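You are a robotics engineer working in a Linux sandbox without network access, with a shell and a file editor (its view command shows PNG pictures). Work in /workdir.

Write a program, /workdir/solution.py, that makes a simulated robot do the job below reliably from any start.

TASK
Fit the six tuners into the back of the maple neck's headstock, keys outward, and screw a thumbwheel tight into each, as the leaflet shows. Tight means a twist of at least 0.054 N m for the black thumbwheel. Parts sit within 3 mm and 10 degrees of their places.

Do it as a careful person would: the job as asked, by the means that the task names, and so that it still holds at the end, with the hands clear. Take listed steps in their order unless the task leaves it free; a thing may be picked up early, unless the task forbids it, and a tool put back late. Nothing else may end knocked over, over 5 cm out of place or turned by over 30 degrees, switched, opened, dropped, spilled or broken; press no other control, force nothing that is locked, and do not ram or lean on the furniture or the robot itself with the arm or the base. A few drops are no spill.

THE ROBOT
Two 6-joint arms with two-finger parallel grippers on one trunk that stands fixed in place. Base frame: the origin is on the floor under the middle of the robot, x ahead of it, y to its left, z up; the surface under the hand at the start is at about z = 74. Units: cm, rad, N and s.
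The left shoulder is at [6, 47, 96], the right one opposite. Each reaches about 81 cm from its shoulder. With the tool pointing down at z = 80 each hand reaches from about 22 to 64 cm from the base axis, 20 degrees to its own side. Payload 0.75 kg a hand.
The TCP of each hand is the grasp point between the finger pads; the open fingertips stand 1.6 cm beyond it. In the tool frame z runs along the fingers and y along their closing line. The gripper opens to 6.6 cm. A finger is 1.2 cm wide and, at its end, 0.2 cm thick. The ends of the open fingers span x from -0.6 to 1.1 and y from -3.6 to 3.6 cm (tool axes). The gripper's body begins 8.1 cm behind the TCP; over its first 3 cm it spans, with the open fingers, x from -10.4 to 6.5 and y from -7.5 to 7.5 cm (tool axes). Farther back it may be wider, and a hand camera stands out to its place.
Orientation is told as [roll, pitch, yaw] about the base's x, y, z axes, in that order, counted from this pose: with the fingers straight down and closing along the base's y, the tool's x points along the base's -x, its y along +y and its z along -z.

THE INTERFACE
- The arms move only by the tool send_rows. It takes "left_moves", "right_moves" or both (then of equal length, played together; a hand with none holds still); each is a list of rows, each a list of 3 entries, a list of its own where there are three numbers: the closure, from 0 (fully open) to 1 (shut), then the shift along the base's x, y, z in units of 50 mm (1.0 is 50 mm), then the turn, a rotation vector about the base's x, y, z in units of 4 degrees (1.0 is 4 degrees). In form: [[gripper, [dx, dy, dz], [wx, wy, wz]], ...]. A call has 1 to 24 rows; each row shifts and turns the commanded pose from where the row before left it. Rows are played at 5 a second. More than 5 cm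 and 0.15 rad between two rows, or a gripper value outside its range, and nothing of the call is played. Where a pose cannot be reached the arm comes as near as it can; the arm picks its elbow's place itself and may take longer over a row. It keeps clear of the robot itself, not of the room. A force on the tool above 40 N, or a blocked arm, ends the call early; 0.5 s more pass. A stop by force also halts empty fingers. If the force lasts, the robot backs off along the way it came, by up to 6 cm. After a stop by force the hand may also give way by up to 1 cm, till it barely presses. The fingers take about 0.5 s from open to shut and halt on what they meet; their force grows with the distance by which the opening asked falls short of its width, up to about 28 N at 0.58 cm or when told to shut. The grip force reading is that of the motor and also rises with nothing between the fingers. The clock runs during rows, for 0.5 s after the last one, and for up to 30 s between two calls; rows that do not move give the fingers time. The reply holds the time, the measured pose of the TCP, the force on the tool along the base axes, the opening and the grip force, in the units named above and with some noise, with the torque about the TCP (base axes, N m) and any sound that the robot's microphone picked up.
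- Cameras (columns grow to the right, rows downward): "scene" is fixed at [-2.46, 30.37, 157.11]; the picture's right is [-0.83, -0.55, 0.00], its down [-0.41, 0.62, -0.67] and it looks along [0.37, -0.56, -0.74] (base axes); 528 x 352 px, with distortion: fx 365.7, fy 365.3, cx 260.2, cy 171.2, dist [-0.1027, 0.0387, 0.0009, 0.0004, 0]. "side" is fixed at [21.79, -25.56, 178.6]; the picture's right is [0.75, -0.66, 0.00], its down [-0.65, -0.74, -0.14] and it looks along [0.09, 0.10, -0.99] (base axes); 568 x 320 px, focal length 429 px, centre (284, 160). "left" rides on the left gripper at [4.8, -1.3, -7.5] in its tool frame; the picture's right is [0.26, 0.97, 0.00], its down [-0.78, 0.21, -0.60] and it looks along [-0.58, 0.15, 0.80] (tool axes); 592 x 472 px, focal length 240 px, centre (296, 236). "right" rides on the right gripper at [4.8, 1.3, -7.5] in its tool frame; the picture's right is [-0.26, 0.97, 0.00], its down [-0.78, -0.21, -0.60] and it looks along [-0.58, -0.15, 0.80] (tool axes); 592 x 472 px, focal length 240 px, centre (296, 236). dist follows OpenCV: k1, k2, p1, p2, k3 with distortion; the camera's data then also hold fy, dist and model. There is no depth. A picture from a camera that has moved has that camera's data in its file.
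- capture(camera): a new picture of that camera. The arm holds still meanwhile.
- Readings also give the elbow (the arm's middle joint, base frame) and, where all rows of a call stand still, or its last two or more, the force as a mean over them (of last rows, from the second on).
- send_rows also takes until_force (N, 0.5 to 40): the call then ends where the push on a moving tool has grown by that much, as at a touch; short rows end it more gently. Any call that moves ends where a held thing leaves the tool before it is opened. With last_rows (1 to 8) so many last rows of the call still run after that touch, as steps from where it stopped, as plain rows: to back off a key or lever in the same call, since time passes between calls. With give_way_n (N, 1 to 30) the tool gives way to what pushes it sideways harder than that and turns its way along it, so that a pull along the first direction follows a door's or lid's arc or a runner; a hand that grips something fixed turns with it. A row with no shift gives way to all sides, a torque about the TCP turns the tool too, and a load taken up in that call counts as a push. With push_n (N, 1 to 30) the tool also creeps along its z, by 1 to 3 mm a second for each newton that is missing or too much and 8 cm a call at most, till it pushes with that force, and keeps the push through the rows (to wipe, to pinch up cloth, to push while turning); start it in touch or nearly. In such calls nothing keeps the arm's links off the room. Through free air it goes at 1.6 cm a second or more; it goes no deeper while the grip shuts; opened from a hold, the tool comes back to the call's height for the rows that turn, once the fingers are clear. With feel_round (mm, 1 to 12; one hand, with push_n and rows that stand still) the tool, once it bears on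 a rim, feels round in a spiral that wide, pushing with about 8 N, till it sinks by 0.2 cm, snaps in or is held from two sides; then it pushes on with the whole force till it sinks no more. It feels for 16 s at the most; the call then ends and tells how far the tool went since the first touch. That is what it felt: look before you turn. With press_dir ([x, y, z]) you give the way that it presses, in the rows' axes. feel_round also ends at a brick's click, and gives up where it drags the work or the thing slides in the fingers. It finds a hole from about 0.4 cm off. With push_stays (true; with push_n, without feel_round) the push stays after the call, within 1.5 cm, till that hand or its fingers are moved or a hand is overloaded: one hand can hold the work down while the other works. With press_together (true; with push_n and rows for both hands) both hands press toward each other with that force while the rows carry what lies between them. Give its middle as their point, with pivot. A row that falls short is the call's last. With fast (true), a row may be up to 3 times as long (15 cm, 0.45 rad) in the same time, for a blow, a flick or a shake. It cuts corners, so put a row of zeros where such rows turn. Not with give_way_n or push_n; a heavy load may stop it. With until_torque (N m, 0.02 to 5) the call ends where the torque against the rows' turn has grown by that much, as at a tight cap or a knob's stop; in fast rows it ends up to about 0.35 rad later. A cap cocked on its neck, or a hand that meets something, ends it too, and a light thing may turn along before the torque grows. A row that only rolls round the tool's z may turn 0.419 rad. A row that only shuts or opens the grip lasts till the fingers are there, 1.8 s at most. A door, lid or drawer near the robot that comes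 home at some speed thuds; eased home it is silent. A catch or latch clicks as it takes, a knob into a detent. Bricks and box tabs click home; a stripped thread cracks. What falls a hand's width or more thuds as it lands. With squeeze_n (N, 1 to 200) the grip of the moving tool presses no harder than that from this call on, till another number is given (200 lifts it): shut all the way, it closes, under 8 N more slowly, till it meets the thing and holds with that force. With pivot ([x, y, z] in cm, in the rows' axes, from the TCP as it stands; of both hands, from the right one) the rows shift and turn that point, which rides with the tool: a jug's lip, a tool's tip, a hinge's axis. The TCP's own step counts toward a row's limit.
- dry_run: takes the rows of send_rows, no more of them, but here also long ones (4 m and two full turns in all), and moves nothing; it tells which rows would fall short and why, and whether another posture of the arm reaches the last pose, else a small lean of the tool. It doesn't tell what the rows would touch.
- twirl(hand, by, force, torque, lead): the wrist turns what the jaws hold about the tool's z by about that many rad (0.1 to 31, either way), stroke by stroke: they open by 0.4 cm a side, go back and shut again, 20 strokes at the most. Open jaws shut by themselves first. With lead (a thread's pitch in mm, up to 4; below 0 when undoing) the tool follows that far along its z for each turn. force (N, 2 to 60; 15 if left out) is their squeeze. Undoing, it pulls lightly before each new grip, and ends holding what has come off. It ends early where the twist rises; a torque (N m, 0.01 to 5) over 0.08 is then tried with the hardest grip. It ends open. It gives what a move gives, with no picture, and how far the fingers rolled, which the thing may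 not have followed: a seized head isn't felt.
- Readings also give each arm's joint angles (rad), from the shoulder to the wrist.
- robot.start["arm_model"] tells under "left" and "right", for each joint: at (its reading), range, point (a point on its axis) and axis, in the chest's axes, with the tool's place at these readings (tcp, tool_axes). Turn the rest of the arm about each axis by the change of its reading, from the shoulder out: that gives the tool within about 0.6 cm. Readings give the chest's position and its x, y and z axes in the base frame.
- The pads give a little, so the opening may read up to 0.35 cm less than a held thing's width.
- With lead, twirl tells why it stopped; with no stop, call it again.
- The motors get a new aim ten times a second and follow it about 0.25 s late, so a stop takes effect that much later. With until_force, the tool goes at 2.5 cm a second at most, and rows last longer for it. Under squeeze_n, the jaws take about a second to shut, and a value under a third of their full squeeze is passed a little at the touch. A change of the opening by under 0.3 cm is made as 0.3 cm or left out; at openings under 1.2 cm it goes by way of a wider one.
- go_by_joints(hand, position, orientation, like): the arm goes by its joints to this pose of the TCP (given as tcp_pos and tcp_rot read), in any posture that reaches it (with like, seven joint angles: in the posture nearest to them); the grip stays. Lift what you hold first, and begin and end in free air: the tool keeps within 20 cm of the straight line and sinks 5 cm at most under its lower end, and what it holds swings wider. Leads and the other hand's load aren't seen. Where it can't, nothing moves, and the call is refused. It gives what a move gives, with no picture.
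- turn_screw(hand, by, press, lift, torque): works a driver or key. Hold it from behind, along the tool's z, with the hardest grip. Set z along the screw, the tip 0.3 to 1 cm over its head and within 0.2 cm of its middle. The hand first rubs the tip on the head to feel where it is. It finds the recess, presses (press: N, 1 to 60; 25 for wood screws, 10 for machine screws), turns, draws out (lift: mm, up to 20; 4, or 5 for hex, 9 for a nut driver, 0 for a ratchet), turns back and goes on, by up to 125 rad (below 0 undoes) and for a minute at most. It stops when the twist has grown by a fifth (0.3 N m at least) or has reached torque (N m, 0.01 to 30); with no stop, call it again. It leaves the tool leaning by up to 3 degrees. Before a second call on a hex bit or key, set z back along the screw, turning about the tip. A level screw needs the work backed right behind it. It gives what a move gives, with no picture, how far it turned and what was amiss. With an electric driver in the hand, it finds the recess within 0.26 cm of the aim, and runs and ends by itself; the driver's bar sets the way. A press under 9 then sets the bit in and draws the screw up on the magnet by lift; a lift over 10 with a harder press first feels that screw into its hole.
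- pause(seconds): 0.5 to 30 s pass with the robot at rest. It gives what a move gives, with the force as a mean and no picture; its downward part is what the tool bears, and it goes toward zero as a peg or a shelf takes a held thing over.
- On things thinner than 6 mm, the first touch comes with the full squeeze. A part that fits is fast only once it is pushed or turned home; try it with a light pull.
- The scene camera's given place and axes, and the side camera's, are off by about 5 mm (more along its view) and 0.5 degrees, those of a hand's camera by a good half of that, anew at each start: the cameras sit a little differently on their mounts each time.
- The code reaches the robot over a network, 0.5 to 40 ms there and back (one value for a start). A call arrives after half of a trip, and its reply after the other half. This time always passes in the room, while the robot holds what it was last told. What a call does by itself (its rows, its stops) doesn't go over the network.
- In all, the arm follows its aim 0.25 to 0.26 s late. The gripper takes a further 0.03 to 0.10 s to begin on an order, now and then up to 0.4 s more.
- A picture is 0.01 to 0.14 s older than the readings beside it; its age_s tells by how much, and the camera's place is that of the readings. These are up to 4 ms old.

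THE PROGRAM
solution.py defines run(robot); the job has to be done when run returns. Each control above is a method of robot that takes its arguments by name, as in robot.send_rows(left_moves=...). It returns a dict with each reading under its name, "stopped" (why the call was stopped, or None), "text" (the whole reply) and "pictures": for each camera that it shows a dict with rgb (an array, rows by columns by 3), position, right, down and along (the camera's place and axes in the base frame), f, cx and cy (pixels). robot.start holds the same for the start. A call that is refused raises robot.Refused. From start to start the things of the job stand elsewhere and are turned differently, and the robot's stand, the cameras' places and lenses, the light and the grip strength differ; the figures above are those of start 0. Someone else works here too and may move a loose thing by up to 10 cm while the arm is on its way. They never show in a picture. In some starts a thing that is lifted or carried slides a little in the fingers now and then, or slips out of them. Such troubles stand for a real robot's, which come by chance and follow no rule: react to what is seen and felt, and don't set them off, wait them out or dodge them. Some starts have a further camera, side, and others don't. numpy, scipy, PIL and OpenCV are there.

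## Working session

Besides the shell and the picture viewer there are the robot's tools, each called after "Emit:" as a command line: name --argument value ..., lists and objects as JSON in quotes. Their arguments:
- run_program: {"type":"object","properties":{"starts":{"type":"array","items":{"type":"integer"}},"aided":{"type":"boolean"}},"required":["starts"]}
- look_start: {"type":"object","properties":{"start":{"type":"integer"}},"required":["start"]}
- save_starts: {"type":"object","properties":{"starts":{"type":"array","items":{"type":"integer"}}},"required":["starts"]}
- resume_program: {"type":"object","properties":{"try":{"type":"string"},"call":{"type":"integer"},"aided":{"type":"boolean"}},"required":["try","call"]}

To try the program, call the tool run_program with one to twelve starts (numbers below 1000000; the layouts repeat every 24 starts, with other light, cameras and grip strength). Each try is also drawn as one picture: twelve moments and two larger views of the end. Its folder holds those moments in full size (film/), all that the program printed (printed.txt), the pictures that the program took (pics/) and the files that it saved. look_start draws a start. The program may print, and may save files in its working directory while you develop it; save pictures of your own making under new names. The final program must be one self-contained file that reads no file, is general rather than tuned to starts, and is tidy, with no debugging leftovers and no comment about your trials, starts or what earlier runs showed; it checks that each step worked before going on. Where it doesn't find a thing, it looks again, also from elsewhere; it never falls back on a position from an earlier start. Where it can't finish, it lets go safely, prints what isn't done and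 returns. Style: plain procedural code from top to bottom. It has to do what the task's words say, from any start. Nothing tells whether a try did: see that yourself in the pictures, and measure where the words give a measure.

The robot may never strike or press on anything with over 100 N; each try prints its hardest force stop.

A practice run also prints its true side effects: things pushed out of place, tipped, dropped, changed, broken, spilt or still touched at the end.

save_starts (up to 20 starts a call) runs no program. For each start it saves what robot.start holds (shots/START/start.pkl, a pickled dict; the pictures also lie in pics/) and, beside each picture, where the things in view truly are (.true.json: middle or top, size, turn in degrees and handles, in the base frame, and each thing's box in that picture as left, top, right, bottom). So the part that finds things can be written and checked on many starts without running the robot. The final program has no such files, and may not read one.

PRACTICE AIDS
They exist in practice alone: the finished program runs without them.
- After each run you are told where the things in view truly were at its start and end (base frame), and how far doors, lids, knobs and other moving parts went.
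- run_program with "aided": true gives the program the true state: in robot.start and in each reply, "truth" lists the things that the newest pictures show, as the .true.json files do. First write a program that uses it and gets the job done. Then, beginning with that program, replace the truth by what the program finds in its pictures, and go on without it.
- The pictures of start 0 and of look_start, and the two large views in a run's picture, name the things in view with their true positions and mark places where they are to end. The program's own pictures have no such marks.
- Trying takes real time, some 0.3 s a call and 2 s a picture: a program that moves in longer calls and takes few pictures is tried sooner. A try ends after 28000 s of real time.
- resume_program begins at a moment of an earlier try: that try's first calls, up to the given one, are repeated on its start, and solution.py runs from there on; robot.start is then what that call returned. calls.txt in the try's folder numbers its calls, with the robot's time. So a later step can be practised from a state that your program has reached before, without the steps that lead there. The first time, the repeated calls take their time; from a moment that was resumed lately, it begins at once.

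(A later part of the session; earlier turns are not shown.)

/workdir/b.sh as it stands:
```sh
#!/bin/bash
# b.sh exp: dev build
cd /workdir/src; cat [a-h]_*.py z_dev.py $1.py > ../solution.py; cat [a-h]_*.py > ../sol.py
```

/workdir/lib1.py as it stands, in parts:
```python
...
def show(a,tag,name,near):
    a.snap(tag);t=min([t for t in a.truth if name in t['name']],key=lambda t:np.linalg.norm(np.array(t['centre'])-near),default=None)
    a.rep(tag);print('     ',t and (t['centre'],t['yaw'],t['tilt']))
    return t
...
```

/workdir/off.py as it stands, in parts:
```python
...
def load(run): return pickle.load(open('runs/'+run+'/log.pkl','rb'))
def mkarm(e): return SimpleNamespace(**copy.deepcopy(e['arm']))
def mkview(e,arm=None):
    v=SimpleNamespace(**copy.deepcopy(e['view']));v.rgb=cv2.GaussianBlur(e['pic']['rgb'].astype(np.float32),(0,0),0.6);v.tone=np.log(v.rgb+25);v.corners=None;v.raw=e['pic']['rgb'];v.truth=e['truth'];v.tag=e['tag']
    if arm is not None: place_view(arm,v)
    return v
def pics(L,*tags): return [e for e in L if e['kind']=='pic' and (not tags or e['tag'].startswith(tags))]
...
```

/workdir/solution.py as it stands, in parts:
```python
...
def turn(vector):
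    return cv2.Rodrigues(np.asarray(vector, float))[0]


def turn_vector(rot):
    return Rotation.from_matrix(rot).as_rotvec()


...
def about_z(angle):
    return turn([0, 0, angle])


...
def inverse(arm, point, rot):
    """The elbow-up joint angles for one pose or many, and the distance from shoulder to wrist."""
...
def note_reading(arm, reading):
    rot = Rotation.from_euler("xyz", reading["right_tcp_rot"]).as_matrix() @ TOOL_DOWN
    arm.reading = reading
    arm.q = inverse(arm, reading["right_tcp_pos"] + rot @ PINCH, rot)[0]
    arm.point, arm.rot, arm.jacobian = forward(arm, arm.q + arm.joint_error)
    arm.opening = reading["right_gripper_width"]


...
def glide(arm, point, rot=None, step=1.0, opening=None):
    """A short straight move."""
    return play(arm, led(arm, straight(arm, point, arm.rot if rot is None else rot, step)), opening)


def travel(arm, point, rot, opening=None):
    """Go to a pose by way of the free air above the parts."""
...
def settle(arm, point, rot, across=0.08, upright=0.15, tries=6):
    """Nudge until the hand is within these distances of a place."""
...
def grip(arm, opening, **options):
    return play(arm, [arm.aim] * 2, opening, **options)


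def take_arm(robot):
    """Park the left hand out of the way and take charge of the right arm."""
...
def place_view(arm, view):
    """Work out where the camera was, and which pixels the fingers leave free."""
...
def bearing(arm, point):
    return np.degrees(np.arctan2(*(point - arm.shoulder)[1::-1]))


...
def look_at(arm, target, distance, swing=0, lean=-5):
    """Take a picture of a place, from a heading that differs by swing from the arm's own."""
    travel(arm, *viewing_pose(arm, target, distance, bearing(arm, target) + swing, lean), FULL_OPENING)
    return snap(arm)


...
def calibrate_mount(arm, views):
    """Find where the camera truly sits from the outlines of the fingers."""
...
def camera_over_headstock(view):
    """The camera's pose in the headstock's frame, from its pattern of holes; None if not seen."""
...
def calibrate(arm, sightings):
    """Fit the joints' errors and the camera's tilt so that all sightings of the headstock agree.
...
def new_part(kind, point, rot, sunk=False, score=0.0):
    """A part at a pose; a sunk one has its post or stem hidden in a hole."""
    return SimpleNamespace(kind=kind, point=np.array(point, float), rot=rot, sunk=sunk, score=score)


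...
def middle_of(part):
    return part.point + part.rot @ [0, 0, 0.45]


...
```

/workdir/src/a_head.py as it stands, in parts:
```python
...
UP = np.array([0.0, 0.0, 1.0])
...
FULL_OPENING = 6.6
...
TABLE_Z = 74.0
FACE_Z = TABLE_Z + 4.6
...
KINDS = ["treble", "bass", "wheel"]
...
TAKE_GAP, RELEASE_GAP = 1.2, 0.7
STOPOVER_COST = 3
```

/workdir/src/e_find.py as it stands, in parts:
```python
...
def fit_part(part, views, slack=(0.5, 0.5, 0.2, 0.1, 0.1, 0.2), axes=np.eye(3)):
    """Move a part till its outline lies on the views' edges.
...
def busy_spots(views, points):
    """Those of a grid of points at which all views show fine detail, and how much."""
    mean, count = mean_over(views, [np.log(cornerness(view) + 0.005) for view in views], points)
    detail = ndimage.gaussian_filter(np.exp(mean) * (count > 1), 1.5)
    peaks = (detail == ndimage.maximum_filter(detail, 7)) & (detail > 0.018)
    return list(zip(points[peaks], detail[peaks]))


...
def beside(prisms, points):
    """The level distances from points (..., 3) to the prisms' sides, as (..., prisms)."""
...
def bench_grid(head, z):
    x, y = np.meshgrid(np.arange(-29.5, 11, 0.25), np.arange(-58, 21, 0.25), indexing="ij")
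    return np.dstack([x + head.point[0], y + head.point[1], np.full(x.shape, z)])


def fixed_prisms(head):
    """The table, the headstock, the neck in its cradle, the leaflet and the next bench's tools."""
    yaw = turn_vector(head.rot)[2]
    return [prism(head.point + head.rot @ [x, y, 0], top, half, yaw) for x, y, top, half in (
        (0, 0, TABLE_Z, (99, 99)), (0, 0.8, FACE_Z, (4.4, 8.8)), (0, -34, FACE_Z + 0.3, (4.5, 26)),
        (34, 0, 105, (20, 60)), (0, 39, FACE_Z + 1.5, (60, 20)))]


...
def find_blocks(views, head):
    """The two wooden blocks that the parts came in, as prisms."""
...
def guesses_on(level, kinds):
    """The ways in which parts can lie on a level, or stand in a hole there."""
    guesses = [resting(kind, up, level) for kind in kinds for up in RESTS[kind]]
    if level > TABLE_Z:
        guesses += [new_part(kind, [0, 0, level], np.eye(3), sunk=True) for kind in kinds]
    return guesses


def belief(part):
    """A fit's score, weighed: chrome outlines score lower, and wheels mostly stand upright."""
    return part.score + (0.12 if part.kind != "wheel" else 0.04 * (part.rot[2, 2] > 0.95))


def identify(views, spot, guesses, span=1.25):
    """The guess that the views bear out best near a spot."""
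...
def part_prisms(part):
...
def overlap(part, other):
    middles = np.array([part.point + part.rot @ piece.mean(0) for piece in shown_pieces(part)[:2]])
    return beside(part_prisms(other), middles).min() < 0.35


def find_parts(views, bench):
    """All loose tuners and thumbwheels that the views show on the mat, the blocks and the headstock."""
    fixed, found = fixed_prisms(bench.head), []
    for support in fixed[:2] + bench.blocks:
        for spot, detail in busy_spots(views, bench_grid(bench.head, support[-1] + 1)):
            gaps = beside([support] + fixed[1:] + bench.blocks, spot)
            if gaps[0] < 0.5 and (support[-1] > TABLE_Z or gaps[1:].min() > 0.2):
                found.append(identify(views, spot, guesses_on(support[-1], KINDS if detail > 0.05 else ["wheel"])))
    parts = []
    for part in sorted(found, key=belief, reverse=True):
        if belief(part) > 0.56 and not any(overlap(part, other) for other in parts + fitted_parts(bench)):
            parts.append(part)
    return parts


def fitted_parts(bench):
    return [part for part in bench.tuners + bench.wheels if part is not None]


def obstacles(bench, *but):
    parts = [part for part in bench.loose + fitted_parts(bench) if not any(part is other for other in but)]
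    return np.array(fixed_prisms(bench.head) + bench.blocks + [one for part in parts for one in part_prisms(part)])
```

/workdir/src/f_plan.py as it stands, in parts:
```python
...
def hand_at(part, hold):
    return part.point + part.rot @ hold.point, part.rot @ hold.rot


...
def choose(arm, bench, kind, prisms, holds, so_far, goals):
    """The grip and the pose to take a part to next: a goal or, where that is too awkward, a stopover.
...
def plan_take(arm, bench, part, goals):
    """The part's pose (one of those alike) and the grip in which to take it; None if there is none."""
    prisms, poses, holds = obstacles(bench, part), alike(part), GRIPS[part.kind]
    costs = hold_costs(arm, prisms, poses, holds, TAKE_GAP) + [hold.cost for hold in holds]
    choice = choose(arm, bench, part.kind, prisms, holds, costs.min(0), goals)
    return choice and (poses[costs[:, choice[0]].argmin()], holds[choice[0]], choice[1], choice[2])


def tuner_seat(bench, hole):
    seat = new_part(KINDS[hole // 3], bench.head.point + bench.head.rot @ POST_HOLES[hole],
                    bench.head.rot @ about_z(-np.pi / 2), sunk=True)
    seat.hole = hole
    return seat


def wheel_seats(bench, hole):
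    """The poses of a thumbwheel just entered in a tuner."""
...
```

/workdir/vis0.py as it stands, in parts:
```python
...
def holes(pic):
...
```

```bash
cd /workdir; cat src/f_plan.py src/z_dev.py src/x1.py; cat off.py
```

```text
# ---------------------------------------------------------------- choosing grips

def grip_options(kind):
    """Ways to hold a part, as (middle of the fingertips, approach, closing line, width, cost)."""
    options = []
    for degrees in range(-135, 181, 5):
        s, c = np.sin(np.radians(degrees)), np.cos(np.radians(degrees))
        if kind == "wheel":
            height = min(0.47 - 0.55 * c + 0.2 * s * c, 0.62 - 0.47 * s if degrees > 100 else 1)
            options += [([-0.45 * s, 0, height], [-s, 0, -c], [0, 1, 0], 1.8, 0)] * (degrees >= 0)
            continue
        height = 0.18 + 0.47 * abs(s) + 0.4 * max(-c, 0)
        if abs(degrees) <= 65:
            options.append(([-0.19, 0.15 - 0.6 * s, height], [0, -s, -c], [1, 0, 0], 2.24, 0))
        if abs(degrees) <= 135:
            options.append(([-0.3 - 0.55 * s, 1.48, height], [-s, 0, -c], [0, 1, 0], 4.8, 1.5))
        for skew in (0, 10, 20) if 20 <= degrees <= 135 else ():
            rot = about_z(-np.radians(skew))
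            options.append((rot @ [0.47 * abs(c) - 0.42, 0, height], rot @ [-s, 0, -c], rot[:, 1], 1.85, 1))
        if abs(degrees) <= 120 and degrees % 10 == 0:
            options.append(([-0.93 - 0.4 * s, 3.1 - 0.4 * c, 0.48], [-s, -c, 0], [0, 0, 1], 0.68, 0.7))
    return options


def all_grips(kind):
    """The hand's poses in a part's frame, with the camera on either side."""
    mirror = np.array([1, -1 if kind == "bass" else 1, 1])
    grips = []
    for tips, approach, closing, width, cost in grip_options(kind):
        z = mirror * approach
        for y in (mirror * closing, -mirror * closing):
            grips.append(SimpleNamespace(point=mirror * tips - 0.4 * z, rot=np.transpose([np.cross(y, z), y, z]),
                                         width=width, cost=cost))
    return grips


GRIPS = {kind: all_grips(kind) for kind in KINDS}


def hand_at(part, hold):
    return part.point + part.rot @ hold.point, part.rot @ hold.rot


def pose_costs(arm, prisms, points, rots, openings):
    """How awkward each pose of the hand is: by lean, reach and clearance. Infinite where it won't do."""
    costs = np.full(len(points), np.inf)
    tried = np.nonzero((rots[:, 2, 2] < -np.cos(np.radians(MOST_LEAN))) & (np.abs(rots[:, 2, 1]) < 0.45))[0]
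    if len(tried):
        spare = np.minimum(*(room(arm, points[tried] + rise * UP, rots[tried]) for rise in (0, 6)))
        tried, spare = tried[spare > 0], spare[spare > 0]
        costs[tried] = 2 * np.exp(-spare / 1.2) + 1.5 * (1 + rots[tried, 2, 2])
    padding = np.float32(0.1 + 0.035 * np.linalg.norm(HAND_POINTS, axis=1))
    for first in range(0, len(tried), 200):
        some = tried[first:first + 200]
        hand = HAND_POINTS + (openings[some, None] / 2 * HAND_SIDES)[..., None] * [0, 1, 0]
        hand = np.float32(points[some, None] + hand @ rots[some].transpose(0, 2, 1))
        near = prisms[beside(prisms, points[some]).min(0) < 18]
        above = hand[..., 2:] - np.float32(near[:, -1])
        aside = beside(near, hand)
        gaps = np.hypot(np.maximum(aside, 0), np.maximum(above, 0)) + np.minimum(np.maximum(aside, above), 0)
        gaps = (gaps - padding[:, None]).min(1)
        costs[some] += np.where(gaps.min(1) > -0.15, 1.5 * np.exp(-np.maximum(gaps, -1) / 0.3).sum(1), np.inf)
    return costs


def hold_costs(arm, prisms, parts, holds, gap):
    """The costs of the hand at each part (rows) in each grip (columns), open by a gap."""
    rots = np.array([part.rot for part in parts])[:, None]
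    points = np.array([part.point for part in parts])[:, None] + (rots @ np.array([hold.point for hold in holds])[..., None])[..., 0]
    rots = rots @ np.array([hold.rot for hold in holds])
    openings = np.tile([hold.width + gap for hold in holds], len(parts))
    return pose_costs(arm, prisms, points.reshape(-1, 3), rots.reshape(-1, 3, 3), openings).reshape(len(parts), -1)


def alike(part):
    """The poses in which a part fills the same room."""
    return [new_part(part.kind, part.point, part.rot @ about_z(angle), part.sunk)
            for angle in np.radians(np.arange(0, 360, 10) if part.kind == "wheel" else [0])]


def stopovers(bench, kind, prisms):
    """Poses on free patches of the mat, where a part can be laid down and taken anew."""
    points = bench_grid(bench.head, TABLE_Z)[24::6, 40:-60:6].reshape(-1, 3)
    points = points[points[:, 0] < bench.head.point[0]]
    worth = np.minimum(beside(prisms[1:], points).min(1), 6.5) - 0.03 * np.linalg.norm(points - bench.head.point, axis=1)
    poses = []
    for _ in range(5):
        spot = points[worth.argmax()]
        worth[np.linalg.norm(points - spot, axis=1) < 5] = -99
        for up in STOPOVER_RESTS[kind]:
            lying = resting(kind, up, TABLE_Z)
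            shape = np.vstack(PIECES[kind]) @ lying.rot.T
            for rot in (about_z(yaw) for yaw in np.radians(np.arange(0, 360, 15))):
                point = lying.point + (spot - rot @ (shape.min(0) + shape.max(0)) / 2) * [1, 1, 0]
                if beside(prisms[1:], point + shape[::9] @ rot.T).min() > 0.8:
                    poses.append(new_part(kind, point, rot @ lying.rot))
    return poses


def choose(arm, bench, kind, prisms, holds, so_far, goals):
    """The grip and the pose to take a part to next: a goal or, where that is too awkward, a stopover.

    Returns the grip's index and the pose, or None.
    """
    costs = hold_costs(arm, prisms, goals, holds, RELEASE_GAP) + so_far
    targets = list(goals)
    stops = stopovers(bench, kind, prisms) if costs.min() > STOPOVER_COST + 4 else []
    if stops:
        finish = hold_costs(arm, prisms, goals, GRIPS[kind], RELEASE_GAP).min(0) + [hold.cost for hold in GRIPS[kind]]
        ending = [hold for hold, cost in zip(GRIPS[kind], finish) if np.isfinite(cost)]
        usable = np.nonzero(np.isfinite(so_far))[0]
        if ending and len(usable):
            retake = (hold_costs(arm, prisms, stops, ending, TAKE_GAP) + finish[np.isfinite(finish)]).min(1)
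            more = np.full((len(stops), len(holds)), np.inf)
            more[:, usable] = hold_costs(arm, prisms, stops, [holds[k] for k in usable], RELEASE_GAP)
            costs, targets = np.vstack([costs, more + so_far + retake[:, None] + STOPOVER_COST]), targets + stops
    row, column = np.unravel_index(costs.argmin(), costs.shape)
    return (column, targets[row], costs.min()) if np.isfinite(costs.min()) else None


def plan_take(arm, bench, part, goals):
    """The part's pose (one of those alike) and the grip in which to take it; None if there is none."""
    prisms, poses, holds = obstacles(bench, part), alike(part), GRIPS[part.kind]
    costs = hold_costs(arm, prisms, poses, holds, TAKE_GAP) + [hold.cost for hold in holds]
    choice = choose(arm, bench, part.kind, prisms, holds, costs.min(0), goals)
    return choice and (poses[costs[:, choice[0]].argmin()], holds[choice[0]], choice[1], choice[2])


def tuner_seat(bench, hole):
    seat = new_part(KINDS[hole // 3], bench.head.point + bench.head.rot @ POST_HOLES[hole],
                    bench.head.rot @ about_z(-np.pi / 2), sunk=True)
    seat.hole = hole
    return seat


def wheel_seats(bench, hole):
    """The poses of a thumbwheel just entered in a tuner."""
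    seats = alike(new_part("wheel", bench.tuners[hole].point + WHEEL_ENTERED * UP, np.eye(3), sunk=True))
    for seat in seats:
        seat.hole = hole
    return seats




# ---- dev
import pickle,time
np.set_printoptions(precision=3,suppress=True,linewidth=200)
LOG=[];TAG=['']
_snap=snap;_play=play;_set_aim=set_aim
class Proxy:
    def __init__(s,r): s.r=r;s.start=r.start;s.Refused=r.Refused;s.truth=r.start.get('truth')
    def __getattr__(s,k): return getattr(s.r,k)
    def capture(s,**k):
        c=s.r.capture(**k);s.truth=c.get('truth');s.raw=c['pictures'][k['camera']];return c
def state(arm): return {k:v for k,v in vars(arm).items() if k not in('robot','reading')}
def snap(arm):
    v=_snap(arm);d={k:x for k,x in vars(v).items() if k not in('rgb','tone','free','corners')}
    LOG.append(dict(kind='pic',tag=TAG[0],view=d,pic=arm.robot.raw,truth=arm.robot.truth,arm=state(arm),t=arm.reading['time']));return v
def play(arm,aims,opening=None,**o):
    r=_play(arm,aims,opening,**o)
    x=[l for l in arm.reading['text'].split('\n') if not l.startswith(('left','right','chest','time'))]
    if x: print('!!',arm.reading['time'],x)
    LOG.append(dict(kind='go',tag=TAG[0],arm=state(arm),t=arm.reading['time'],rd={k:v for k,v in arm.reading.items() if k.startswith('right')}));return r
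def dump(): pickle.dump(LOG,open('log.pkl','wb'))
def run(robot):
    robot=Proxy(robot);T=robot.start['truth']
    try:
        arm=take_arm(robot)
        TAG[0]='find';v=look_at(arm,np.array([52,-8,FACE_Z]),20);calibrate_mount(arm,[v]);print(arm.mount[0]-arm.given_mount[0]);place_view(arm,v)
        r=camera_over_headstock(v)
        if r is None:
            print('no head');n=[t for t in T if 'neck' in t['name']][0];O=np.array(n['centre'])+[0,24.2,1]
        else:
            Z=v.axes@r[1].T;O=v.position-Z@r[0];print(O,np.degrees(turn_vector(Z)));O[2]=FACE_Z
        TAG[0]='head'
        for sw,lean,d in((0,0,13),(-40,20,13),(-42,45,14),(0,45,14),(45,45,14),(40,15,14),(0,25,20)):
            v=look_at(arm,O,d,sw,lean);r=camera_over_headstock(v)
            if r is None: print('none');continue
            Z=v.axes@r[1].T;print((v.position-Z@r[0]).round(2),np.degrees(turn_vector(Z)).round(1))
        TAG[0]='survey'
        for k,y in enumerate((8,-6,-20,-34,-47)):
            for x in((-11,-23) if k%2==0 else(-23,-11)): look_at(arm,np.array([O[0]+x,O[1]+y,TABLE_Z]),24)
        things=[t for t in T if 'side tuner' in t['name'] and t['tilt']>20]+[t for t in T if 'side tuner' in t['name'] and t['tilt']<20][::2]
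        for t in things:
            TAG[0]='tuner'
            for sw,lean in((-35,0),(35,0),(-45,30)): look_at(arm,np.array(t['centre'])+[0,0,.5],13,sw,lean)
        W=sorted([t for t in T if 'black' in t['name']],key=lambda t:-t['tilt'])
        for t in W[:3]:
            TAG[0]='wheel'
            for sw,lean in((-30,0),(30,25)): look_at(arm,np.array(t['centre']),13,sw,lean)
    finally: dump()
import pickle,sys,copy,time
from sol import *
import sol
np.set_printoptions(precision=3,suppress=True,linewidth=200)
def load(run): return pickle.load(open('runs/'+run+'/log.pkl','rb'))
def mkarm(e): return SimpleNamespace(**copy.deepcopy(e['arm']))
def mkview(e,arm=None):
    v=SimpleNamespace(**copy.deepcopy(e['view']));v.rgb=cv2.GaussianBlur(e['pic']['rgb'].astype(np.float32),(0,0),0.6);v.tone=np.log(v.rgb+25);v.corners=None;v.raw=e['pic']['rgb'];v.truth=e['truth'];v.tag=e['tag']
    if arm is not None: place_view(arm,v)
    return v
def pics(L,*tags): return [e for e in L if e['kind']=='pic' and (not tags or e['tag'].startswith(tags))]
def grid(ims,cols,f='v/a.png'):
    h=max(i.shape[0] for i in ims);w=max(i.shape[1] for i in ims)
    M=np.zeros(((len(ims)+cols-1)//cols*h,cols*w,3),np.uint8)
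    for k,i in enumerate(ims): M[k//cols*h:k//cols*h+i.shape[0],k%cols*w:k%cols*w+i.shape[1]]=i
    cv2.imwrite(f,M)
def bgr(v,gam=1): return np.ascontiguousarray((255*(v.raw[:,:,::-1]/255.)**gam).astype(np.uint8))
def label(im,t): cv2.putText(im,str(t),(3,14),0,0.5,(0,255,255),1);return im
def crop(v,centre,items=(),half=45,sc=4,gam=.7,pts=()):
    cen=project(v,np.array(centre,float)).round().astype(int)
    im=cv2.getRectSubPix(bgr(v,gam),(2*half+1,2*half+1),(float(cen[0]),float(cen[1])))
    im=cv2.resize(im,None,fx=sc,fy=sc,interpolation=cv2.INTER_CUBIC)
    for X in items:
        P=(project(v,X)-cen+half+.5)*sc-.5
        cv2.polylines(im,[np.int32(cv2.convexHull(np.float32(P))*8)],True,(0,0,255),1,cv2.LINE_AA,3)
    for X in pts:
        for p in ((project(v,X)-cen+half+.5)*sc-.5).reshape(-1,2): cv2.circle(im,tuple(int(a) for a in p.round()),1,(0,0,255),-1)
    return im

def calibrated(L):
    P=pics(L,'head','find');arm=mkarm(P[-1]);arm.reading=None
    V=[mkview(e,arm) for e in P];obs=[(v,camera_over_headstock(v)) for v in V]
    nr=sol.note_reading;sol.note_reading=lambda *a:0
    head=calibrate(arm,[o for o in obs if o[1] is not None]);sol.note_reading=nr
    return arm,head
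def cached(run):
    import os
    L=load(run);f=f'runs/{run}/cal.pkl'
    if not os.path.exists(f): pickle.dump(calibrated(L),open(f,'wb'))
    return (L,)+pickle.load(open(f,'rb'))
```

View /workdir/start0/pics/000_side.png

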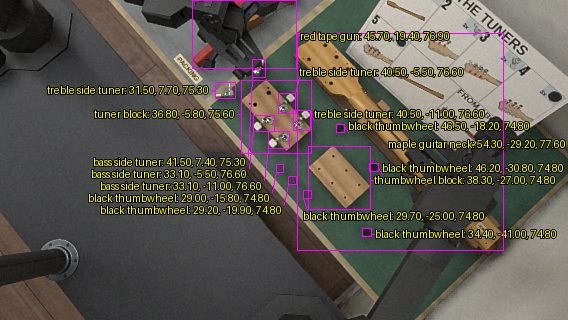

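View /workdir/start0/pics/000_scene.png

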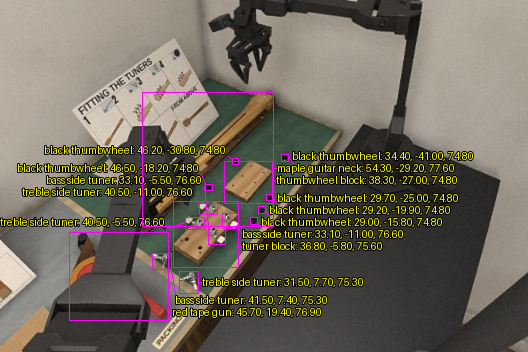

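```bash
cd /workdir; cat t33.py t34.py t21.py; ls shots shots/0 shots/0/pics runs/018_start0 | head -70; cat runs/018_start0/printed.txt | head -60
```

```text
from off import *
for s in eval(sys.argv[1]):
    L,arm,head=cached(f'018_start{s}');P=pics(L,'survey');V=[mkview(e,arm) for e in P]
    T={}
    for e in P:
        for t in e['truth']: T[t['name'],tuple(t['centre'])]=t
    T=list(T.values());n=[t for t in T if 'neck' in t['name']][0];d=np.r_[head.point[:2]-np.array(n['centre'][:2])-[0,24.2],0]
    t0=time.time();B=find_blocks(V,head);t1=time.time()
    print(s,[(b[:2]-d[:2]).round(1).tolist()+[round(np.degrees(b[2]))] for b in B],[(t['centre'][:2],t['turn_deg'] if 'turn_deg' in t else '') for t in T if 'block' in t['name']])
    F=find_parts(V,head,B);print(round(t1-t0,1),round(time.time()-t1,1),len(F))
    T=[t for t in T if 'side tuner' in t['name'] or 'black' in t['name']]
    out=[]
    for p in sorted(F,key=lambda p:-p.score)[:22]:
        c=p.point-d+(p.rot@[-.4,1.45*(1 if p.kind=='treble' else -1),-.6] if p.kind!='wheel' else 0)
        t=min(T,key=lambda t:np.linalg.norm(t['centre']-c));e=np.linalg.norm(t['centre']-c)
        ok=e<.9 and t['name'][:4]==p.kind[:4].replace('whee','blac')
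        out.append(f"{p.kind[0]}{'*' if p.sunk else ''}{p.score:.2f}/{p.detail:.3f}/{np.degrees(np.arccos(p.rot[2,2])):.0f}"+(f"=OK{T.index(t)}" if ok else f"@{c.round(1)}"))
    print('  '+' '.join(out))
from off import *
import os
def desc(R): return f"h{np.degrees(np.arctan2(R[1,2],R[0,2])):.0f} l{np.degrees(np.arccos(-R[2,2])):.0f} {'flip' if R[2,0]>.05 else ''} side{np.degrees(np.arcsin(R[2,1])):.0f}"
for s in eval(sys.argv[1]):
    L,arm,head=cached(f'018_start{s}');f=f'runs/018_start{s}/bench.pkl'
    if not os.path.exists(f):
        V=[mkview(e,arm) for e in pics(L,'survey')]
        bench=SimpleNamespace(head=head,blocks=find_blocks(V,head),tuners=[None]*6,wheels=[None]*6);bench.loose=find_parts(V,bench);pickle.dump(bench,open(f,'wb'))
    bench=pickle.load(open(f,'rb'))
    print(s,[b[[0,1,6]].round(1).tolist() for b in bench.blocks],[f"{p.kind[0]}{belief(p):.2f}" for p in bench.loose])
    for p in bench.loose:
        if p.kind=='wheel':
            bench.tuners[2]=tuner_seat(bench,2);goals=wheel_seats(bench,2)
        else: goals=[tuner_seat(bench,k) for k in range(6) if KINDS[k//3]==p.kind]
        t=time.time();r=plan_take(arm,bench,p,goals);bench.tuners[2]=None
        if r is None: print('  ',p.kind,p.point.round(1),p.rot[2].round(1),'NONE',round(time.time()-t,1));continue
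        q,h,g,c=r
        print('  ',p.kind,p.point.round(1),p.rot[2].round(1),f'w{h.width} cost {c:.1f}',desc(hand_at(q,h)[1]),'->',getattr(g,'hole',g.point.round(0)),desc(hand_at(g,h)[1]),round(time.time()-t,1))
from off import *
L=load(sys.argv[1]);P=pics(L,*sys.argv[2].split(','))
sc=float(sys.argv[4])
if len(sys.argv)>5: P=[P[i] for i in eval(sys.argv[5])]
grid([label(cv2.resize(bgr(mkview(e)),None,fx=sc,fy=sc,interpolation=cv2.INTER_AREA),f"{i} {e['tag']}") for i,e in enumerate(P)],int(sys.argv[3]))
runs/018_start0:
bench.pkl
cal.pkl
calls.txt
film
film.png
log.pkl
pics
printed.txt
solution.py

shots:
0
1
10
11
12
13
14
15
16
17
18
19
2
20
21
22
23
3
4
5
6
7
8
9

shots/0:
pics
start.pkl

shots/0/pics:
000_left.json
000_left.png
000_left.true.json
000_right.json
000_right.png
000_right.true.json
000_scene.json
000_scene.png
000_scene.true.json
000_side.json
000_side.png
000_side.true.json
[-0.195 -0.161 -0.05 ]
[54.309 -4.866 78.777] [ 0.567  0.393 -2.132]
[54.21 -4.85 78.81] [ 0.9  0.6 -2.2]
[54.24 -4.81 78.73] [ 1.4  0.4 -1.9]
[54.06 -4.86 78.59] [ 2.   0.7 -1.3]
[54.26 -5.08 78.91] [ 1.4  1.  -2. ]
[54.42 -5.18 78.82] [-0.1  1.2 -2.4]
[54.25 -4.96 78.81] [ 0.4  0.5 -2.3]
[54.22 -4.9  78.83] [ 1.   0.7 -2.2]
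```

```bash
cd /workdir; head -20 runs/018_start0/calls.txt; tail -3 runs/018_start0/calls.txt; python3 - <<'E'
from off import *
L=load('018_start0');e=pics(L)[3]
for t in e['truth'][:20]: print(t)
e=[e for e in L if e['kind']=='go'][3];print(e['rd'])
E
cat src/x2.py; cat e13.py | head -70
```

```text
1 1.9 s send_rows
2 2.7 s go_by_joints
3 5.8 s send_rows
4 5.8 s capture
5 8.1 s send_rows
6 8.1 s capture
7 11.2 s send_rows
8 11.2 s capture
9 14.2 s send_rows
10 14.2 s capture
11 17.8 s send_rows
12 17.8 s capture
13 21.4 s send_rows
14 21.4 s capture
15 24.1 s send_rows
16 24.1 s capture
17 26.5 s send_rows
18 26.5 s capture
19 28.6 s send_rows
20 28.6 s capture
74 123.7 s capture
75 128.1 s send_rows
76 128.1 s capture
{'name': 'treble side tuner', 'centre': [31.5, 7.7, 75.3], 'size': [2.8, 4.8, 4.0], 'yaw': -34.0, 'tilt': 90, 'foot_top_z': [73.5, 77.0]}
{'name': 'treble side tuner', 'centre': [40.5, -5.5, 76.6], 'size': [2.8, 4.8, 4.0], 'yaw': -90.0, 'tilt': 0, 'foot_top_z': [74.6, 78.6]}
{'name': 'treble side tuner', 'centre': [40.5, -11.0, 76.6], 'size': [2.8, 4.8, 4.0], 'yaw': -90.0, 'tilt': 0, 'foot_top_z': [74.6, 78.6]}
{'name': 'bass side tuner', 'centre': [41.5, 7.4, 75.3], 'size': [2.8, 4.8, 4.0], 'yaw': -157.0, 'tilt': 90, 'foot_top_z': [73.5, 77.0]}
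{'name': 'bass side tuner', 'centre': [33.1, -5.5, 76.6], 'size': [2.8, 4.8, 4.0], 'yaw': -90.0, 'tilt': 0, 'foot_top_z': [74.6, 78.6]}
{'name': 'bass side tuner', 'centre': [33.1, -11.0, 76.6], 'size': [2.8, 4.8, 4.0], 'yaw': -90.0, 'tilt': 0, 'foot_top_z': [74.6, 78.6]}
{'name': 'black thumbwheel', 'centre': [29.0, -15.8, 74.8], 'size': [1.9, 1.9, 1.6], 'yaw': -2.0, 'tilt': 0, 'foot_top_z': [74.0, 75.7]}
{'name': 'black thumbwheel', 'centre': [46.5, -18.2, 74.8], 'size': [1.9, 1.9, 1.6], 'yaw': -6.0, 'tilt': 0, 'foot_top_z': [74.0, 75.7]}
{'name': 'black thumbwheel', 'centre': [29.2, -19.9, 74.8], 'size': [1.9, 1.9, 1.6], 'yaw': 170.0, 'tilt': 0, 'foot_top_z': [74.0, 75.7]}
{'name': 'black thumbwheel', 'centre': [29.7, -25.0, 74.8], 'size': [1.9, 1.9, 1.6], 'yaw': -121.0, 'tilt': 0, 'foot_top_z': [74.0, 75.7]}
{'name': 'black thumbwheel', 'centre': [46.2, -30.8, 74.8], 'size': [1.9, 1.9, 1.6], 'yaw': 15.0, 'tilt': 0, 'foot_top_z': [74.0, 75.7]}
{'name': 'black thumbwheel', 'centre': [34.4, -41.0, 74.8], 'size': [1.9, 1.9, 1.6], 'yaw': 170.0, 'tilt': 0, 'foot_top_z': [74.0, 75.7]}
{'name': 'tuner block', 'centre': [36.8, -5.8, 75.6], 'size': [16.5, 8.0, 3.2], 'yaw': -90.0, 'tilt': 0, 'foot_top_z': [74.0, 77.2]}
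{'name': 'red tape gun', 'centre': [45.7, 19.4, 76.9], 'size': [30.7, 12.5, 5.8], 'yaw': 2.0, 'tilt': 0, 'foot_top_z': [74.0, 79.8], 'handles': [[36.4, 17.3, 76.9]]}
{'name': 'maple guitar neck', 'centre': [54.3, -29.2, 77.6], 'size': [64.5, 8.4, 2.7], 'yaw': -90.0, 'tilt': 0, 'foot_top_z': [76.3, 78.9]}
{'name': 'thumbwheel block', 'centre': [38.3, -27.0, 74.8], 'size': [13.2, 8.0, 1.6], 'yaw': -90.0, 'tilt': 0, 'foot_top_z': [74.0, 75.6]}
{'right_tcp_pos': [51.24, -5.15, 84.03], 'right_tcp_rot': [0.001, -0.784, -0.023], 'right_contact_force': [5.8, 9.3, -0.3], 'right_moment': [-0.2, -0.01, -0.14], 'right_gripper_width': 6.61, 'right_grip_force': 0.0, 'right_joint angles': [0.934, 0.815, 0.0, 1.244, -0.923, 0.806, 1.529], 'right_elbow': [21.39, -26.2, 112.18], "right joints allow a turn about the tool's z of": [1.396, -4.538]}
def run(robot):
    robot=Proxy(robot)
    try:
        arm=take_arm(robot)
        travel(arm,np.array([38,-16,98.]),leaning(0,0),3.)
        R=leaning(-80,40);o=Rotation.from_matrix(R@TOOL_DOWN).as_euler('xyz')
        robot.go_by_joints(hand='left',position=[36,2,104],orientation=list(o))
        for h in(-100,-70,-40,-10,10,30,60,90,120,150,180):
            travel(arm,np.array([38,-16,98.]),leaning(h,0),3.)
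            LOG.append(dict(kind='left',pic=robot.capture(camera='left')['pictures']['left'],arm=state(arm)))
    finally: dump()
def run(robot):
    A=Arm(robot,'right');A.dq=np.array([.009,.003,-.006,-.005,-.005,-.014]);resume(A)
    try:
        R=leanR(0,0);c=np.array([52.04,-13.74,80.57]);A.go(c+[0,0,1],R)
        def info(tag):
            A.snap(tag);t=min([t for t in A.truth if 'black' in t['name']],key=lambda t:np.linalg.norm(np.array(t['centre'])-c))
            u=min([t for t in A.truth if 'treble' in t['name']],key=lambda t:np.linalg.norm(np.array(t['centre'])-c))
            print(tag,(A.tip()-c).round(2),'|',t['centre'],t['tilt'],u['centre'],u['yaw'],u['tilt'])
        for o in([.45,0],[0,.38],[-.32,0],[0,-.26],[.2,0],[0,.16],[-.12,0]):
            p=c+np.r_[o,0];A.settle(p+[0,0,.75],R,.04,.15,8);info('over %s'%o)
            A.nudge(p+[0,0,.3],R,n=2);info('   ')
            A.nudge(p+[0,0,-.4],R,n=3);info('   ')
            if A.tip()[2]-c[2]<.15: break
            A.nudge(p+[0,0,.9],R,n=3)
    finally: dump()
```

```bash
cd /workdir; python3 - <<'E'
import re
p='src/f_plan.py';s=open(p).read()
s=s.replace("""        costs[tried] = 2 * np.exp(-spare / 1.2) + 1.5 * (1 + rots[tried, 2, 2])
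""","""        costs[tried] = 2 * np.exp(-spare / 1.2) + 1.5 * (1 + rots[tried, 2, 2])
    if len(tried):
        wrist = inverse(arm, points[tried], rots[tried])[0][:, [3, 5]]
        costs[tried] += 0.15 * (wrist ** 2).sum(1) + 2 * np.maximum(rots[tried, 2, 0], 0)
""")
s=s.replace("worth = np.minimum(beside(prisms[1:], points).min(1), 6.5) - 0.03 *","worth = np.minimum(beside(prisms[1:], points).min(1), 6) - 0.05 *")
open(p,'w').write(s)
p='src/e_find.py';s=open(p).read()
a=s.index("def find_parts(");b=s.index("def fitted_parts")
s=s[:a]+'''def find_parts(views, bench):
    """The tuners and thumbwheels, not yet known, that the views show on the mat, the blocks and the headstock."""
    fixed, known, found = fixed_prisms(bench.head), bench.loose + fitted_parts(bench), []
    taken = fixed[2:] + [one for part in known for one in part_prisms(part)]
    for support in fixed[:2] + bench.blocks:
        for spot, detail in busy_spots(views, bench_grid(bench.head, support[-1] + 1)):
            level = level_under(bench, spot, 0.5 if support[-1] > TABLE_Z else 0.2)
            if level == support[-1] and beside([support], spot) < 0.5 and beside(taken, spot).min() > 0.3:
                found.append(identify(views, spot, guesses_on(level, KINDS if detail > 0.05 else ["wheel"])))
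    parts = []
    for part in sorted(found, key=belief, reverse=True):
        if belief(part) > 0.56 and not any(overlap(part, other) for other in parts + known):
            parts.append(part)
    return parts


def level_under(bench, point, margin=0):
    """The top of what a part would rest on there."""
    supports = np.array(fixed_prisms(bench.head)[:2] + bench.blocks)
    return supports[beside(supports, point) < margin, -1].max()


'''+s[b:]
open(p,'w').write(s)
p='src/a_head.py';s=open(p).read()
s=s.replace('''STOPOVER_COST = 3
''','''STOPOVER_COST = 3
SQUEEZE = {"treble": 200, "bass": 200, "wheel": 14}

# Views of one place, as swing from the arm's own heading, lean and distance.
CALIBRATION_VIEWS = ((0, 0, 13), (-40, 20, 13), (-42, 45, 14), (0, 45, 14), (45, 45, 14), (40, 15, 14), (0, 25, 20))
CLOSE_VIEWS = ((42, 25, 13), (0, -5, 13), (-42, 25, 13))
''')
open(p,'w').write(s)
E
cat > src/g_look.py <<'E'


# ---------------------------------------------------------------- looking about

def find_headstock(arm):
    """Search the bench for the headstock, and calibrate the arm on it. None if it isn't seen."""
    for x, y in [(x, y) for y in (-8, -22, 4, -36) for x in (52, 63, 42)]:
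        view = look_at(arm, np.array([x, y, FACE_Z]), 20)
        if arm.mount is arm.given_mount:
            calibrate_mount(arm, [view])
            place_view(arm, view)
        sighting = camera_over_headstock(view)
        if sighting is None:
            continue
        middle = np.r_[(view.position - view.axes @ sighting[1].T @ sighting[0])[:2], FACE_Z]
        views = [view] + [look_at(arm, middle, distance, swing, lean) for swing, lean, distance in CALIBRATION_VIEWS]
        sightings = [(view, sighting) for view, sighting in zip(views, map(camera_over_headstock, views)) if sighting]
        if len(sightings) > 3:
            return calibrate(arm, sightings)
    return None


def survey(arm, bench):
    """Look over the whole mat for the blocks and the loose parts, each time from another side."""
    swing = (0, 25, -25)[bench.surveys % 3]
    bench.surveys += 1
    views = [look_at(arm, np.r_[bench.head.point[:2] + [x, y], TABLE_Z], 27, swing, 8)
             for k, y in enumerate((14, 4, -6, -17, -29, -42)) for x in ((-10, -25), (-25, -10))[k % 2]]
    bench.blocks, bench.loose = find_blocks(views, bench.head), []
    bench.loose = find_parts(views, bench)


def look_round(arm, target):
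    """Close views of a place from three sides, the nearest side first."""
    order = 1 if (arm.point - target) @ about_z(np.radians(bearing(arm, target)))[:, 1] + arm.q[3] < 0 else -1
    return [look_at(arm, target, distance, swing, lean) for swing, lean, distance in CLOSE_VIEWS[::order]]


def inspect(arm, bench, part):
    """Look closely at a loose part and its neighbours. Returns it as now seen, or None if it is gone."""
    spot = middle_of(part)
    views = look_round(arm, spot)
    kinds = ["wheel"] if part.kind == "wheel" else KINDS[:2]
    seen = identify(views, spot, guesses_on(level_under(bench, spot, 0.2), kinds))
    bench.loose = [other for other in bench.loose if other is not part]
    if belief(seen) < 0.66:
        return None
    seen = fit_part(seen, views)
    seen.views = views
    bench.loose = [other for other in bench.loose if not overlap(other, seen)] + [seen]
    bench.loose += find_parts(views, bench)
    return seen


def slide_neck(bench, shift):
    bench.head.point = bench.head.point + shift
    for part in fitted_parts(bench):
        part.point = part.point + shift


def track_neck(bench, views):
    """Follow the neck, which may slide along its cradle, by the tuners that are in it."""
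    tuners = [(tuner, tuner_seat(bench, hole)) for hole, tuner in enumerate(bench.tuners) if tuner is not None]
    along = bench.head.rot[:, 1]

    def refit(slide, some):
        return [fit_part(new_part(seat.kind, seat.point + slide * along, seat.rot, True), views) for _, seat in some]

    slide = 0
    if np.mean([part.score for part in refit(0, tuners[:3])]) < 0.55:
        slide = max(np.arange(-2, 2.1, 0.4), key=lambda slide: sum(part.score for part in refit(slide, tuners[:3])))
    shifts = [part.point - seat.point for part, (_, seat) in zip(refit(slide, tuners), tuners) if part.score > 0.45]
    if shifts:
        slide_neck(bench, np.median(shifts, axis=0) * [1, 1, 0])


def is_seated(bench, hole, tuner):
    seat = tuner_seat(bench, hole)
    off, askew = tuner.point - seat.point, np.degrees(turn_vector(tuner.rot @ seat.rot.T))
    return (tuner.kind == seat.kind and tuner.score > 0.45 and np.linalg.norm(off) < 0.18
            and np.linalg.norm(askew[:2]) < 6 and abs(askew[2]) < 8)


def review(arm, bench, hole):
    """Look at the headstock round a hole, and note where the neck lies now."""
    views = look_round(arm, tuner_seat(bench, hole).point * [0.5, 0.5, 1] + bench.head.point * [0.5, 0.5, 0] + UP)
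    if any(bench.tuners):
        track_neck(bench, views)
    return views
E
cat > src/h_work.py <<'E'


# ---------------------------------------------------------------- handling parts

def held_part(arm):
    rot = arm.rot @ arm.held.rot.T
    return new_part(arm.held.kind, arm.point - rot @ arm.held.point, rot)


def note_hold(arm, part, point, rot):
    arm.held.point, arm.held.rot = (point - part.point) @ part.rot, part.rot.T @ rot


def check_hold(arm):
    """Look how the part really sits between the fingers. False if it isn't there."""
    view = snap(arm)
    if abs(arm.opening - arm.held.width) > 0.35:
        return False
    part, fits = held_part(arm), []
    for x, z, pivot in [(0, 0, 0)] + [(x, z, pivot) for x in (-0.4, 0, 0.4) for z in (0, 0.4) for pivot in (-0.3, 0, 0.3)]:
        swing = turn(pivot * arm.rot[:, 1])
        guess = new_part(part.kind, arm.point + arm.rot @ [x, 0, z] + swing @ (part.point - arm.point), swing @ part.rot)
        fits.append(fit_part(guess, [view], (0.25, 0.08, 0.25, 0.05, 0.15, 0.08), arm.rot))
        fits[-1].score -= 0.05 * np.linalg.norm([x, z, pivot])
        if fits[0].score > 0.75:
            break
    best = max(fits, key=lambda fit: fit.score)
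    if best.score > 0.4:
        note_hold(arm, best, view.point, view.rot)
    return True


def take(arm, bench, part, goals):
    """Pick up a part that was just inspected. False if that didn't work."""
    plan = plan_take(arm, bench, part, goals)
    if plan is None:
        return False
    pose, hold = plan[:2]
    point, rot = hand_at(pose, hold)
    travel(arm, point + 3 * UP, rot, min(hold.width + TAKE_GAP, FULL_OPENING))
    view = snap(arm)
    if fit_part(pose, [view], (0.1, 0.1, 0.1, 0.05, 0.05, 0.05)).score < 0.3:
        return False
    glide(arm, point + 1.2 * UP, rot)
    settle(arm, point + 1.0 * UP, rot, 0.1, 0.4)
    settle(arm, point, rot)
    grip(arm, 0, squeeze_n=SQUEEZE[part.kind])
    if abs(arm.opening - hold.width) > 0.3:
        grip(arm, hold.width + TAKE_GAP)
        return False
    slip = (arm.point - point) @ rot * [1, 0, 1]
    arm.held = SimpleNamespace(kind=part.kind, point=hold.point + hold.rot @ slip, rot=hold.rot, width=hold.width, cost=0)
    bench.loose = [other for other in bench.loose if other is not part]
    glide(arm, arm.point + 3 * UP, step=0.6)
    return True


def let_go(arm):
    grip(arm, min(arm.held.width + RELEASE_GAP, FULL_OPENING))
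    arm.held = None
    glide(arm, arm.point + 2.5 * UP, step=0.8)


def carry(arm, bench, goals):
    """Bring the held part over a goal, or over a stopover. Returns that pose, or None if the part is lost."""
    target = None
    for _ in range(3):
        if not check_hold(arm):
            return None
        choice = choose(arm, bench, arm.held.kind, obstacles(bench), [arm.held], np.zeros(1), goals)
        if choice is None:
            return None
        target = choice[1]
        point, rot = hand_at(target, arm.held)
        point = point + hover_height(target) * UP
        if np.linalg.norm(point - arm.point) < 1.5 and np.linalg.norm(turn_vector(rot @ arm.rot.T)) < 0.3:
            break
        travel(arm, point, rot)
    return target


def hover_height(target):
    return 1.4 if target.kind == "wheel" or not target.sunk else 3.3


def lower(arm, target):
    """Lower the held part into its place. Returns how far above it the part stopped."""
    point, rot = hand_at(target, arm.held)
    heights = (1.0, 0.3, 0) if target.kind == "wheel" or not target.sunk else (2.9, 2.0, 1.1, 0.5, 0)
    settle(arm, point + heights[0] * UP, rot, 0.06, 0.2)
    for height in heights[1:]:
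        settle(arm, point + height * UP, rot, 0.12, 0.15, 3)
        if arm.point[2] - point[2] > height + 0.4:
            break
    return arm.point[2] - point[2]


def bring(arm, bench, kind, goals):
    """Take a loose part of a kind to one of the goals. Returns the goal that it was left at, or None."""
    parts = [part for part in bench.loose if part.kind == kind]
    if not parts:
        survey(arm, bench)
        return None
    part = inspect(arm, bench, max(parts, key=lambda part: belief(part) - part.rot[2, 2] * (kind != "wheel")))
    if part is None or part.kind != kind:
        return None
    if not take(arm, bench, part, goals):
        return None
    target = carry(arm, bench, goals)
    if target is None:
        arm.held = None
        survey(arm, bench)
        return None
    lower(arm, target)
    left = held_part(arm)
    let_go(arm)
    if not target.sunk:
        bench.loose.append(left)
        return None
    return target


def fit_tuner(arm, bench, holes):
    seat = bring(arm, bench, KINDS[holes[0] // 3], [tuner_seat(bench, hole) for hole in holes])
    if seat is None:
        return
    views = review(arm, bench, seat.hole)
    tuner = identify(views, middle_of(seat), guesses_on(FACE_Z, [seat.kind]))
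    if is_seated(bench, seat.hole, tuner):
        bench.tuners[seat.hole] = tuner
    elif belief(tuner) > 0.56:
        bench.loose.append(tuner)


def fit_wheel(arm, bench, hole):
    seat = bring(arm, bench, "wheel", wheel_seats(bench, hole))
    if seat is None:
        return
    views = review(arm, bench, hole)
    wheel = fit_part(seat, views)
    if wheel.score > 0.6:
        bench.wheels[hole] = wheel


def run_job(arm, bench):
    for _ in range(40):
        empty = [hole for hole in range(6) if bench.tuners[hole] is None]
        bare = [hole for hole in range(6) if bench.wheels[hole] is None]
        if empty:
            fit_tuner(arm, bench, [hole for hole in empty if hole // 3 == empty[0] // 3])
        elif bare:
            fit_wheel(arm, bench, bare[0])
        else:
            break
E
cat > src/z_dev.py <<'E'


# ---- dev
import pickle,time,base64,zlib
np.set_printoptions(precision=2,suppress=True,linewidth=200)
LOG=[];TAG=[''];G=SimpleNamespace(arm=None,bench=None,d=np.zeros(3),n=0)
_snap=snap;_play=play;_set_aim=set_aim
class Proxy:
    def __init__(s,r): s.r=r;s.start=r.start;s.Refused=r.Refused;s.truth=r.start.get('truth') or []
    def __getattr__(s,k):
        f=getattr(s.r,k)
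        def call(**a):
            c=f(**a);G.n+=1;s.truth=c.get('truth') or []
            if k=='capture': s.raw=c['pictures'][a['camera']]
            return c
        return call
def state(arm): return pickle.loads(pickle.dumps({k:v for k,v in vars(arm).items() if k not in('robot','reading')}))
def bstate():
    if G.bench is None: return None
    def cl(x):
        if isinstance(x,list): return [cl(y) for y in x]
        if isinstance(x,SimpleNamespace): return SimpleNamespace(**{k:cl(v) for k,v in vars(x).items() if k!='views'})
        return x.copy() if isinstance(x,np.ndarray) else x
    return cl(G.bench)
def snap(arm):
    v=_snap(arm);d={k:x for k,x in vars(v).items() if k not in('rgb','tone','free','corners')}
    pic=dict(arm.robot.raw);pic['rgb']=cv2.imencode('.png',pic['rgb'])[1]
    LOG.append(dict(kind='pic',tag=TAG[0],view=d,pic=pic,truth=arm.robot.truth,arm=state(arm),t=arm.reading['time'],n=G.n,bench=bstate()));return v
def play(arm,aims,opening=None,**o):
    r=_play(arm,aims,opening,**o)
    x=[l for l in arm.reading['text'].split('\n') if not l.startswith(('left','right','chest','time'))]
    if x: print('!!',arm.reading['time'],x)
    LOG.append(dict(kind='go',tag=TAG[0],arm=state(arm),t=arm.reading['time'],n=G.n,truth=arm.robot.truth,rd={k:v for k,v in arm.reading.items() if k.startswith('right')}));return r
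def dump(): pickle.dump(LOG,open('log.pkl','wb'))
def desc(R): return f"h{np.degrees(np.arctan2(R[1,2],R[0,2])):.0f} l{np.degrees(np.arccos(-R[2,2])):.0f}{' flip' if R[2,0]>.05 else ''} s{np.degrees(np.arcsin(R[2,1])):.0f}"
def centre(p): return p.point+(p.rot@[-.4,1.45*(1 if p.kind=='treble' else -1),-.6] if p.kind!='wheel' else 0)
def tr(p):
    T=[t for t in G.arm.robot.truth if t['name'].startswith({'wheel':'black'}.get(p.kind,p.kind))]
    if not T: return ''
    t=min(T,key=lambda t:np.linalg.norm(t['centre']-centre(p)+G.d));return f" |true{np.array(t['centre'])+G.d-centre(p)} y{t['yaw']:.0f} t{t['tilt']}"
def pd(p,t=True):
    if p is None: return 'None'
    return f"{p.kind[0]}{'*' if p.sunk else ''}{p.point} y{np.degrees(np.arctan2(p.rot[1,0],p.rot[0,0])):.0f} t{np.degrees(np.arccos(np.clip(p.rot[2,2],-1,1))):.0f} s{p.score:.2f}"+(f" hole{p.hole}" if hasattr(p,'hole') else '')+(tr(p) if t else '')
def wrap(name,show,tag=True):
    if name not in globals(): return
    f=globals()[name]
    def g(*a,**k):
        old=TAG[0]
        if tag: TAG[0]=name
        t=time.process_time();r=f(*a,**k);TAG[0]=old
        s=show(r,*a)
        if s is not None: print(f"[{G.n} {G.arm.reading['time']:.0f}s c{time.process_time()-t:.0f}] {name}: {s}",flush=True)
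        return r
    globals()[name]=g
def sh_head(r,arm):
    n=[t for t in arm.robot.start.get('truth') or [] if 'neck' in t['name']]
    if n and r: G.d=np.r_[r.point[:2]-np.array(n[0]['centre'][:2])-[0,24.2],0]
    return r and f"{r.point} yaw {np.degrees(turn_vector(r.rot)[2]):.1f} d{G.d} err{arm.joint_error*1000}"
def sh_hold(r,arm):
    p=held_part(arm);return f"{r} open{arm.opening} at{(p.point-arm.point)@arm.rot} hold{arm.held.point} z{arm.held.rot[:,2]} {pd(p)}"
wrap('find_headstock',sh_head)
wrap('survey',lambda r,arm,b:f"{[x[[0,1,6]].round(1).tolist() for x in b.blocks]}"+''.join('\n     '+pd(p) for p in b.loose))
wrap('inspect',lambda r,arm,b,p:f"{pd(r)} n={len(b.loose)}")
wrap('plan_take',lambda r,*a:r and f"w{r[1].width} cost {r[3]:.1f} {desc(hand_at(r[0],r[1])[1])} -> {getattr(r[2],'hole',r[2].point)} {desc(hand_at(r[2],r[1])[1])}" or 'no plan')
wrap('take',lambda r,arm,*a:f"{r} open{arm.opening} "+(pd(held_part(arm)) if arm.held else ''))
wrap('check_hold',sh_hold)
wrap('carry',lambda r,arm,*a:pd(r,False)+' '+desc(arm.rot))
wrap('lower',lambda r,arm,t:f"{r:.2f} off{held_part(arm).point-t.point} {pd(held_part(arm))}")
wrap('let_go',lambda r,*a:None)
wrap('review',lambda r,arm,b,*a:f"head{b.head.point} true{[np.array(t['centre'])+G.d+[0,24.2,1] for t in arm.robot.truth if 'neck' in t['name']]}")
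wrap('is_seated',lambda r,b,h,t:f"{r} {h} off{t.point-tuner_seat(b,h).point} {pd(t)}",False)
def mark(r,arm,b,*a):
    LOG.append(dict(kind='mark',n=G.n,arm=state(arm),bench=bstate(),d=G.d));return f"MARK {[int(t is not None) for t in b.tuners]} {[int(t is not None) for t in b.wheels]}"
for name in('fit_tuner','fit_wheel','tighten'): wrap(name,mark)
def resume(robot,blob):
    e=pickle.loads(zlib.decompress(base64.b64decode(blob)));G.n=e['n'];G.d=e['d']
    arm=SimpleNamespace(robot=robot,**e['arm']);arm.reading=robot.start;note_reading(arm,robot.start);G.arm=arm;G.bench=e['bench'];return arm,e['bench']
def begin(robot):
    arm=G.arm=take_arm(robot)
    head=find_headstock(arm)
    bench=G.bench=SimpleNamespace(head=head,blocks=[],loose=[],tuners=[None]*6,wheels=[None]*6,surveys=0,tight=[False]*6)
    survey(arm,bench);print(mark(0,arm,bench),G.n);return arm,bench
E
cat > src/x3.py <<'E'
def run(robot):
    robot=Proxy(robot)
    try:
        arm,bench=begin(robot)
        for _ in range(9):
            empty = [hole for hole in range(6) if bench.tuners[hole] is None]
            if empty: fit_tuner(arm, bench, [hole for hole in empty if hole // 3 == empty[0] // 3])
        if all(bench.tuners): fit_wheel(arm,bench,2)
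    finally: dump()
E
cat > rs.py <<'E'
# rs.py run call exp : dev build that resumes from a mark
import sys,pickle,zlib,base64,os,sol
L=pickle.load(open(f'runs/{sys.argv[1]}/log.pkl','rb'));M=[e for e in L if e['kind']=='mark'];print([e['n'] for e in M])
e=[e for e in M if e['n']==int(sys.argv[2])][0]
os.system(f'./b.sh {sys.argv[3]}')
open('solution.py','a').write('\nBLOB=%r\n'%base64.b64encode(zlib.compress(pickle.dumps(e))))
E
python3 - <<'E'
s=open('/workdir/off.py').read()
s=s.replace("def mkview(e,arm=None):\n","def mkview(e,arm=None):\n    if e['pic']['rgb'].ndim<3: e=dict(e,pic=dict(e['pic'],rgb=cv2.imdecode(e['pic']['rgb'],1)))\n    if arm is None: arm=mkarm(e)\n")
open('/workdir/off.py','w').write(s)
E
./b.sh x3; python3 -c "import solution"
```

```text
(no output)
```

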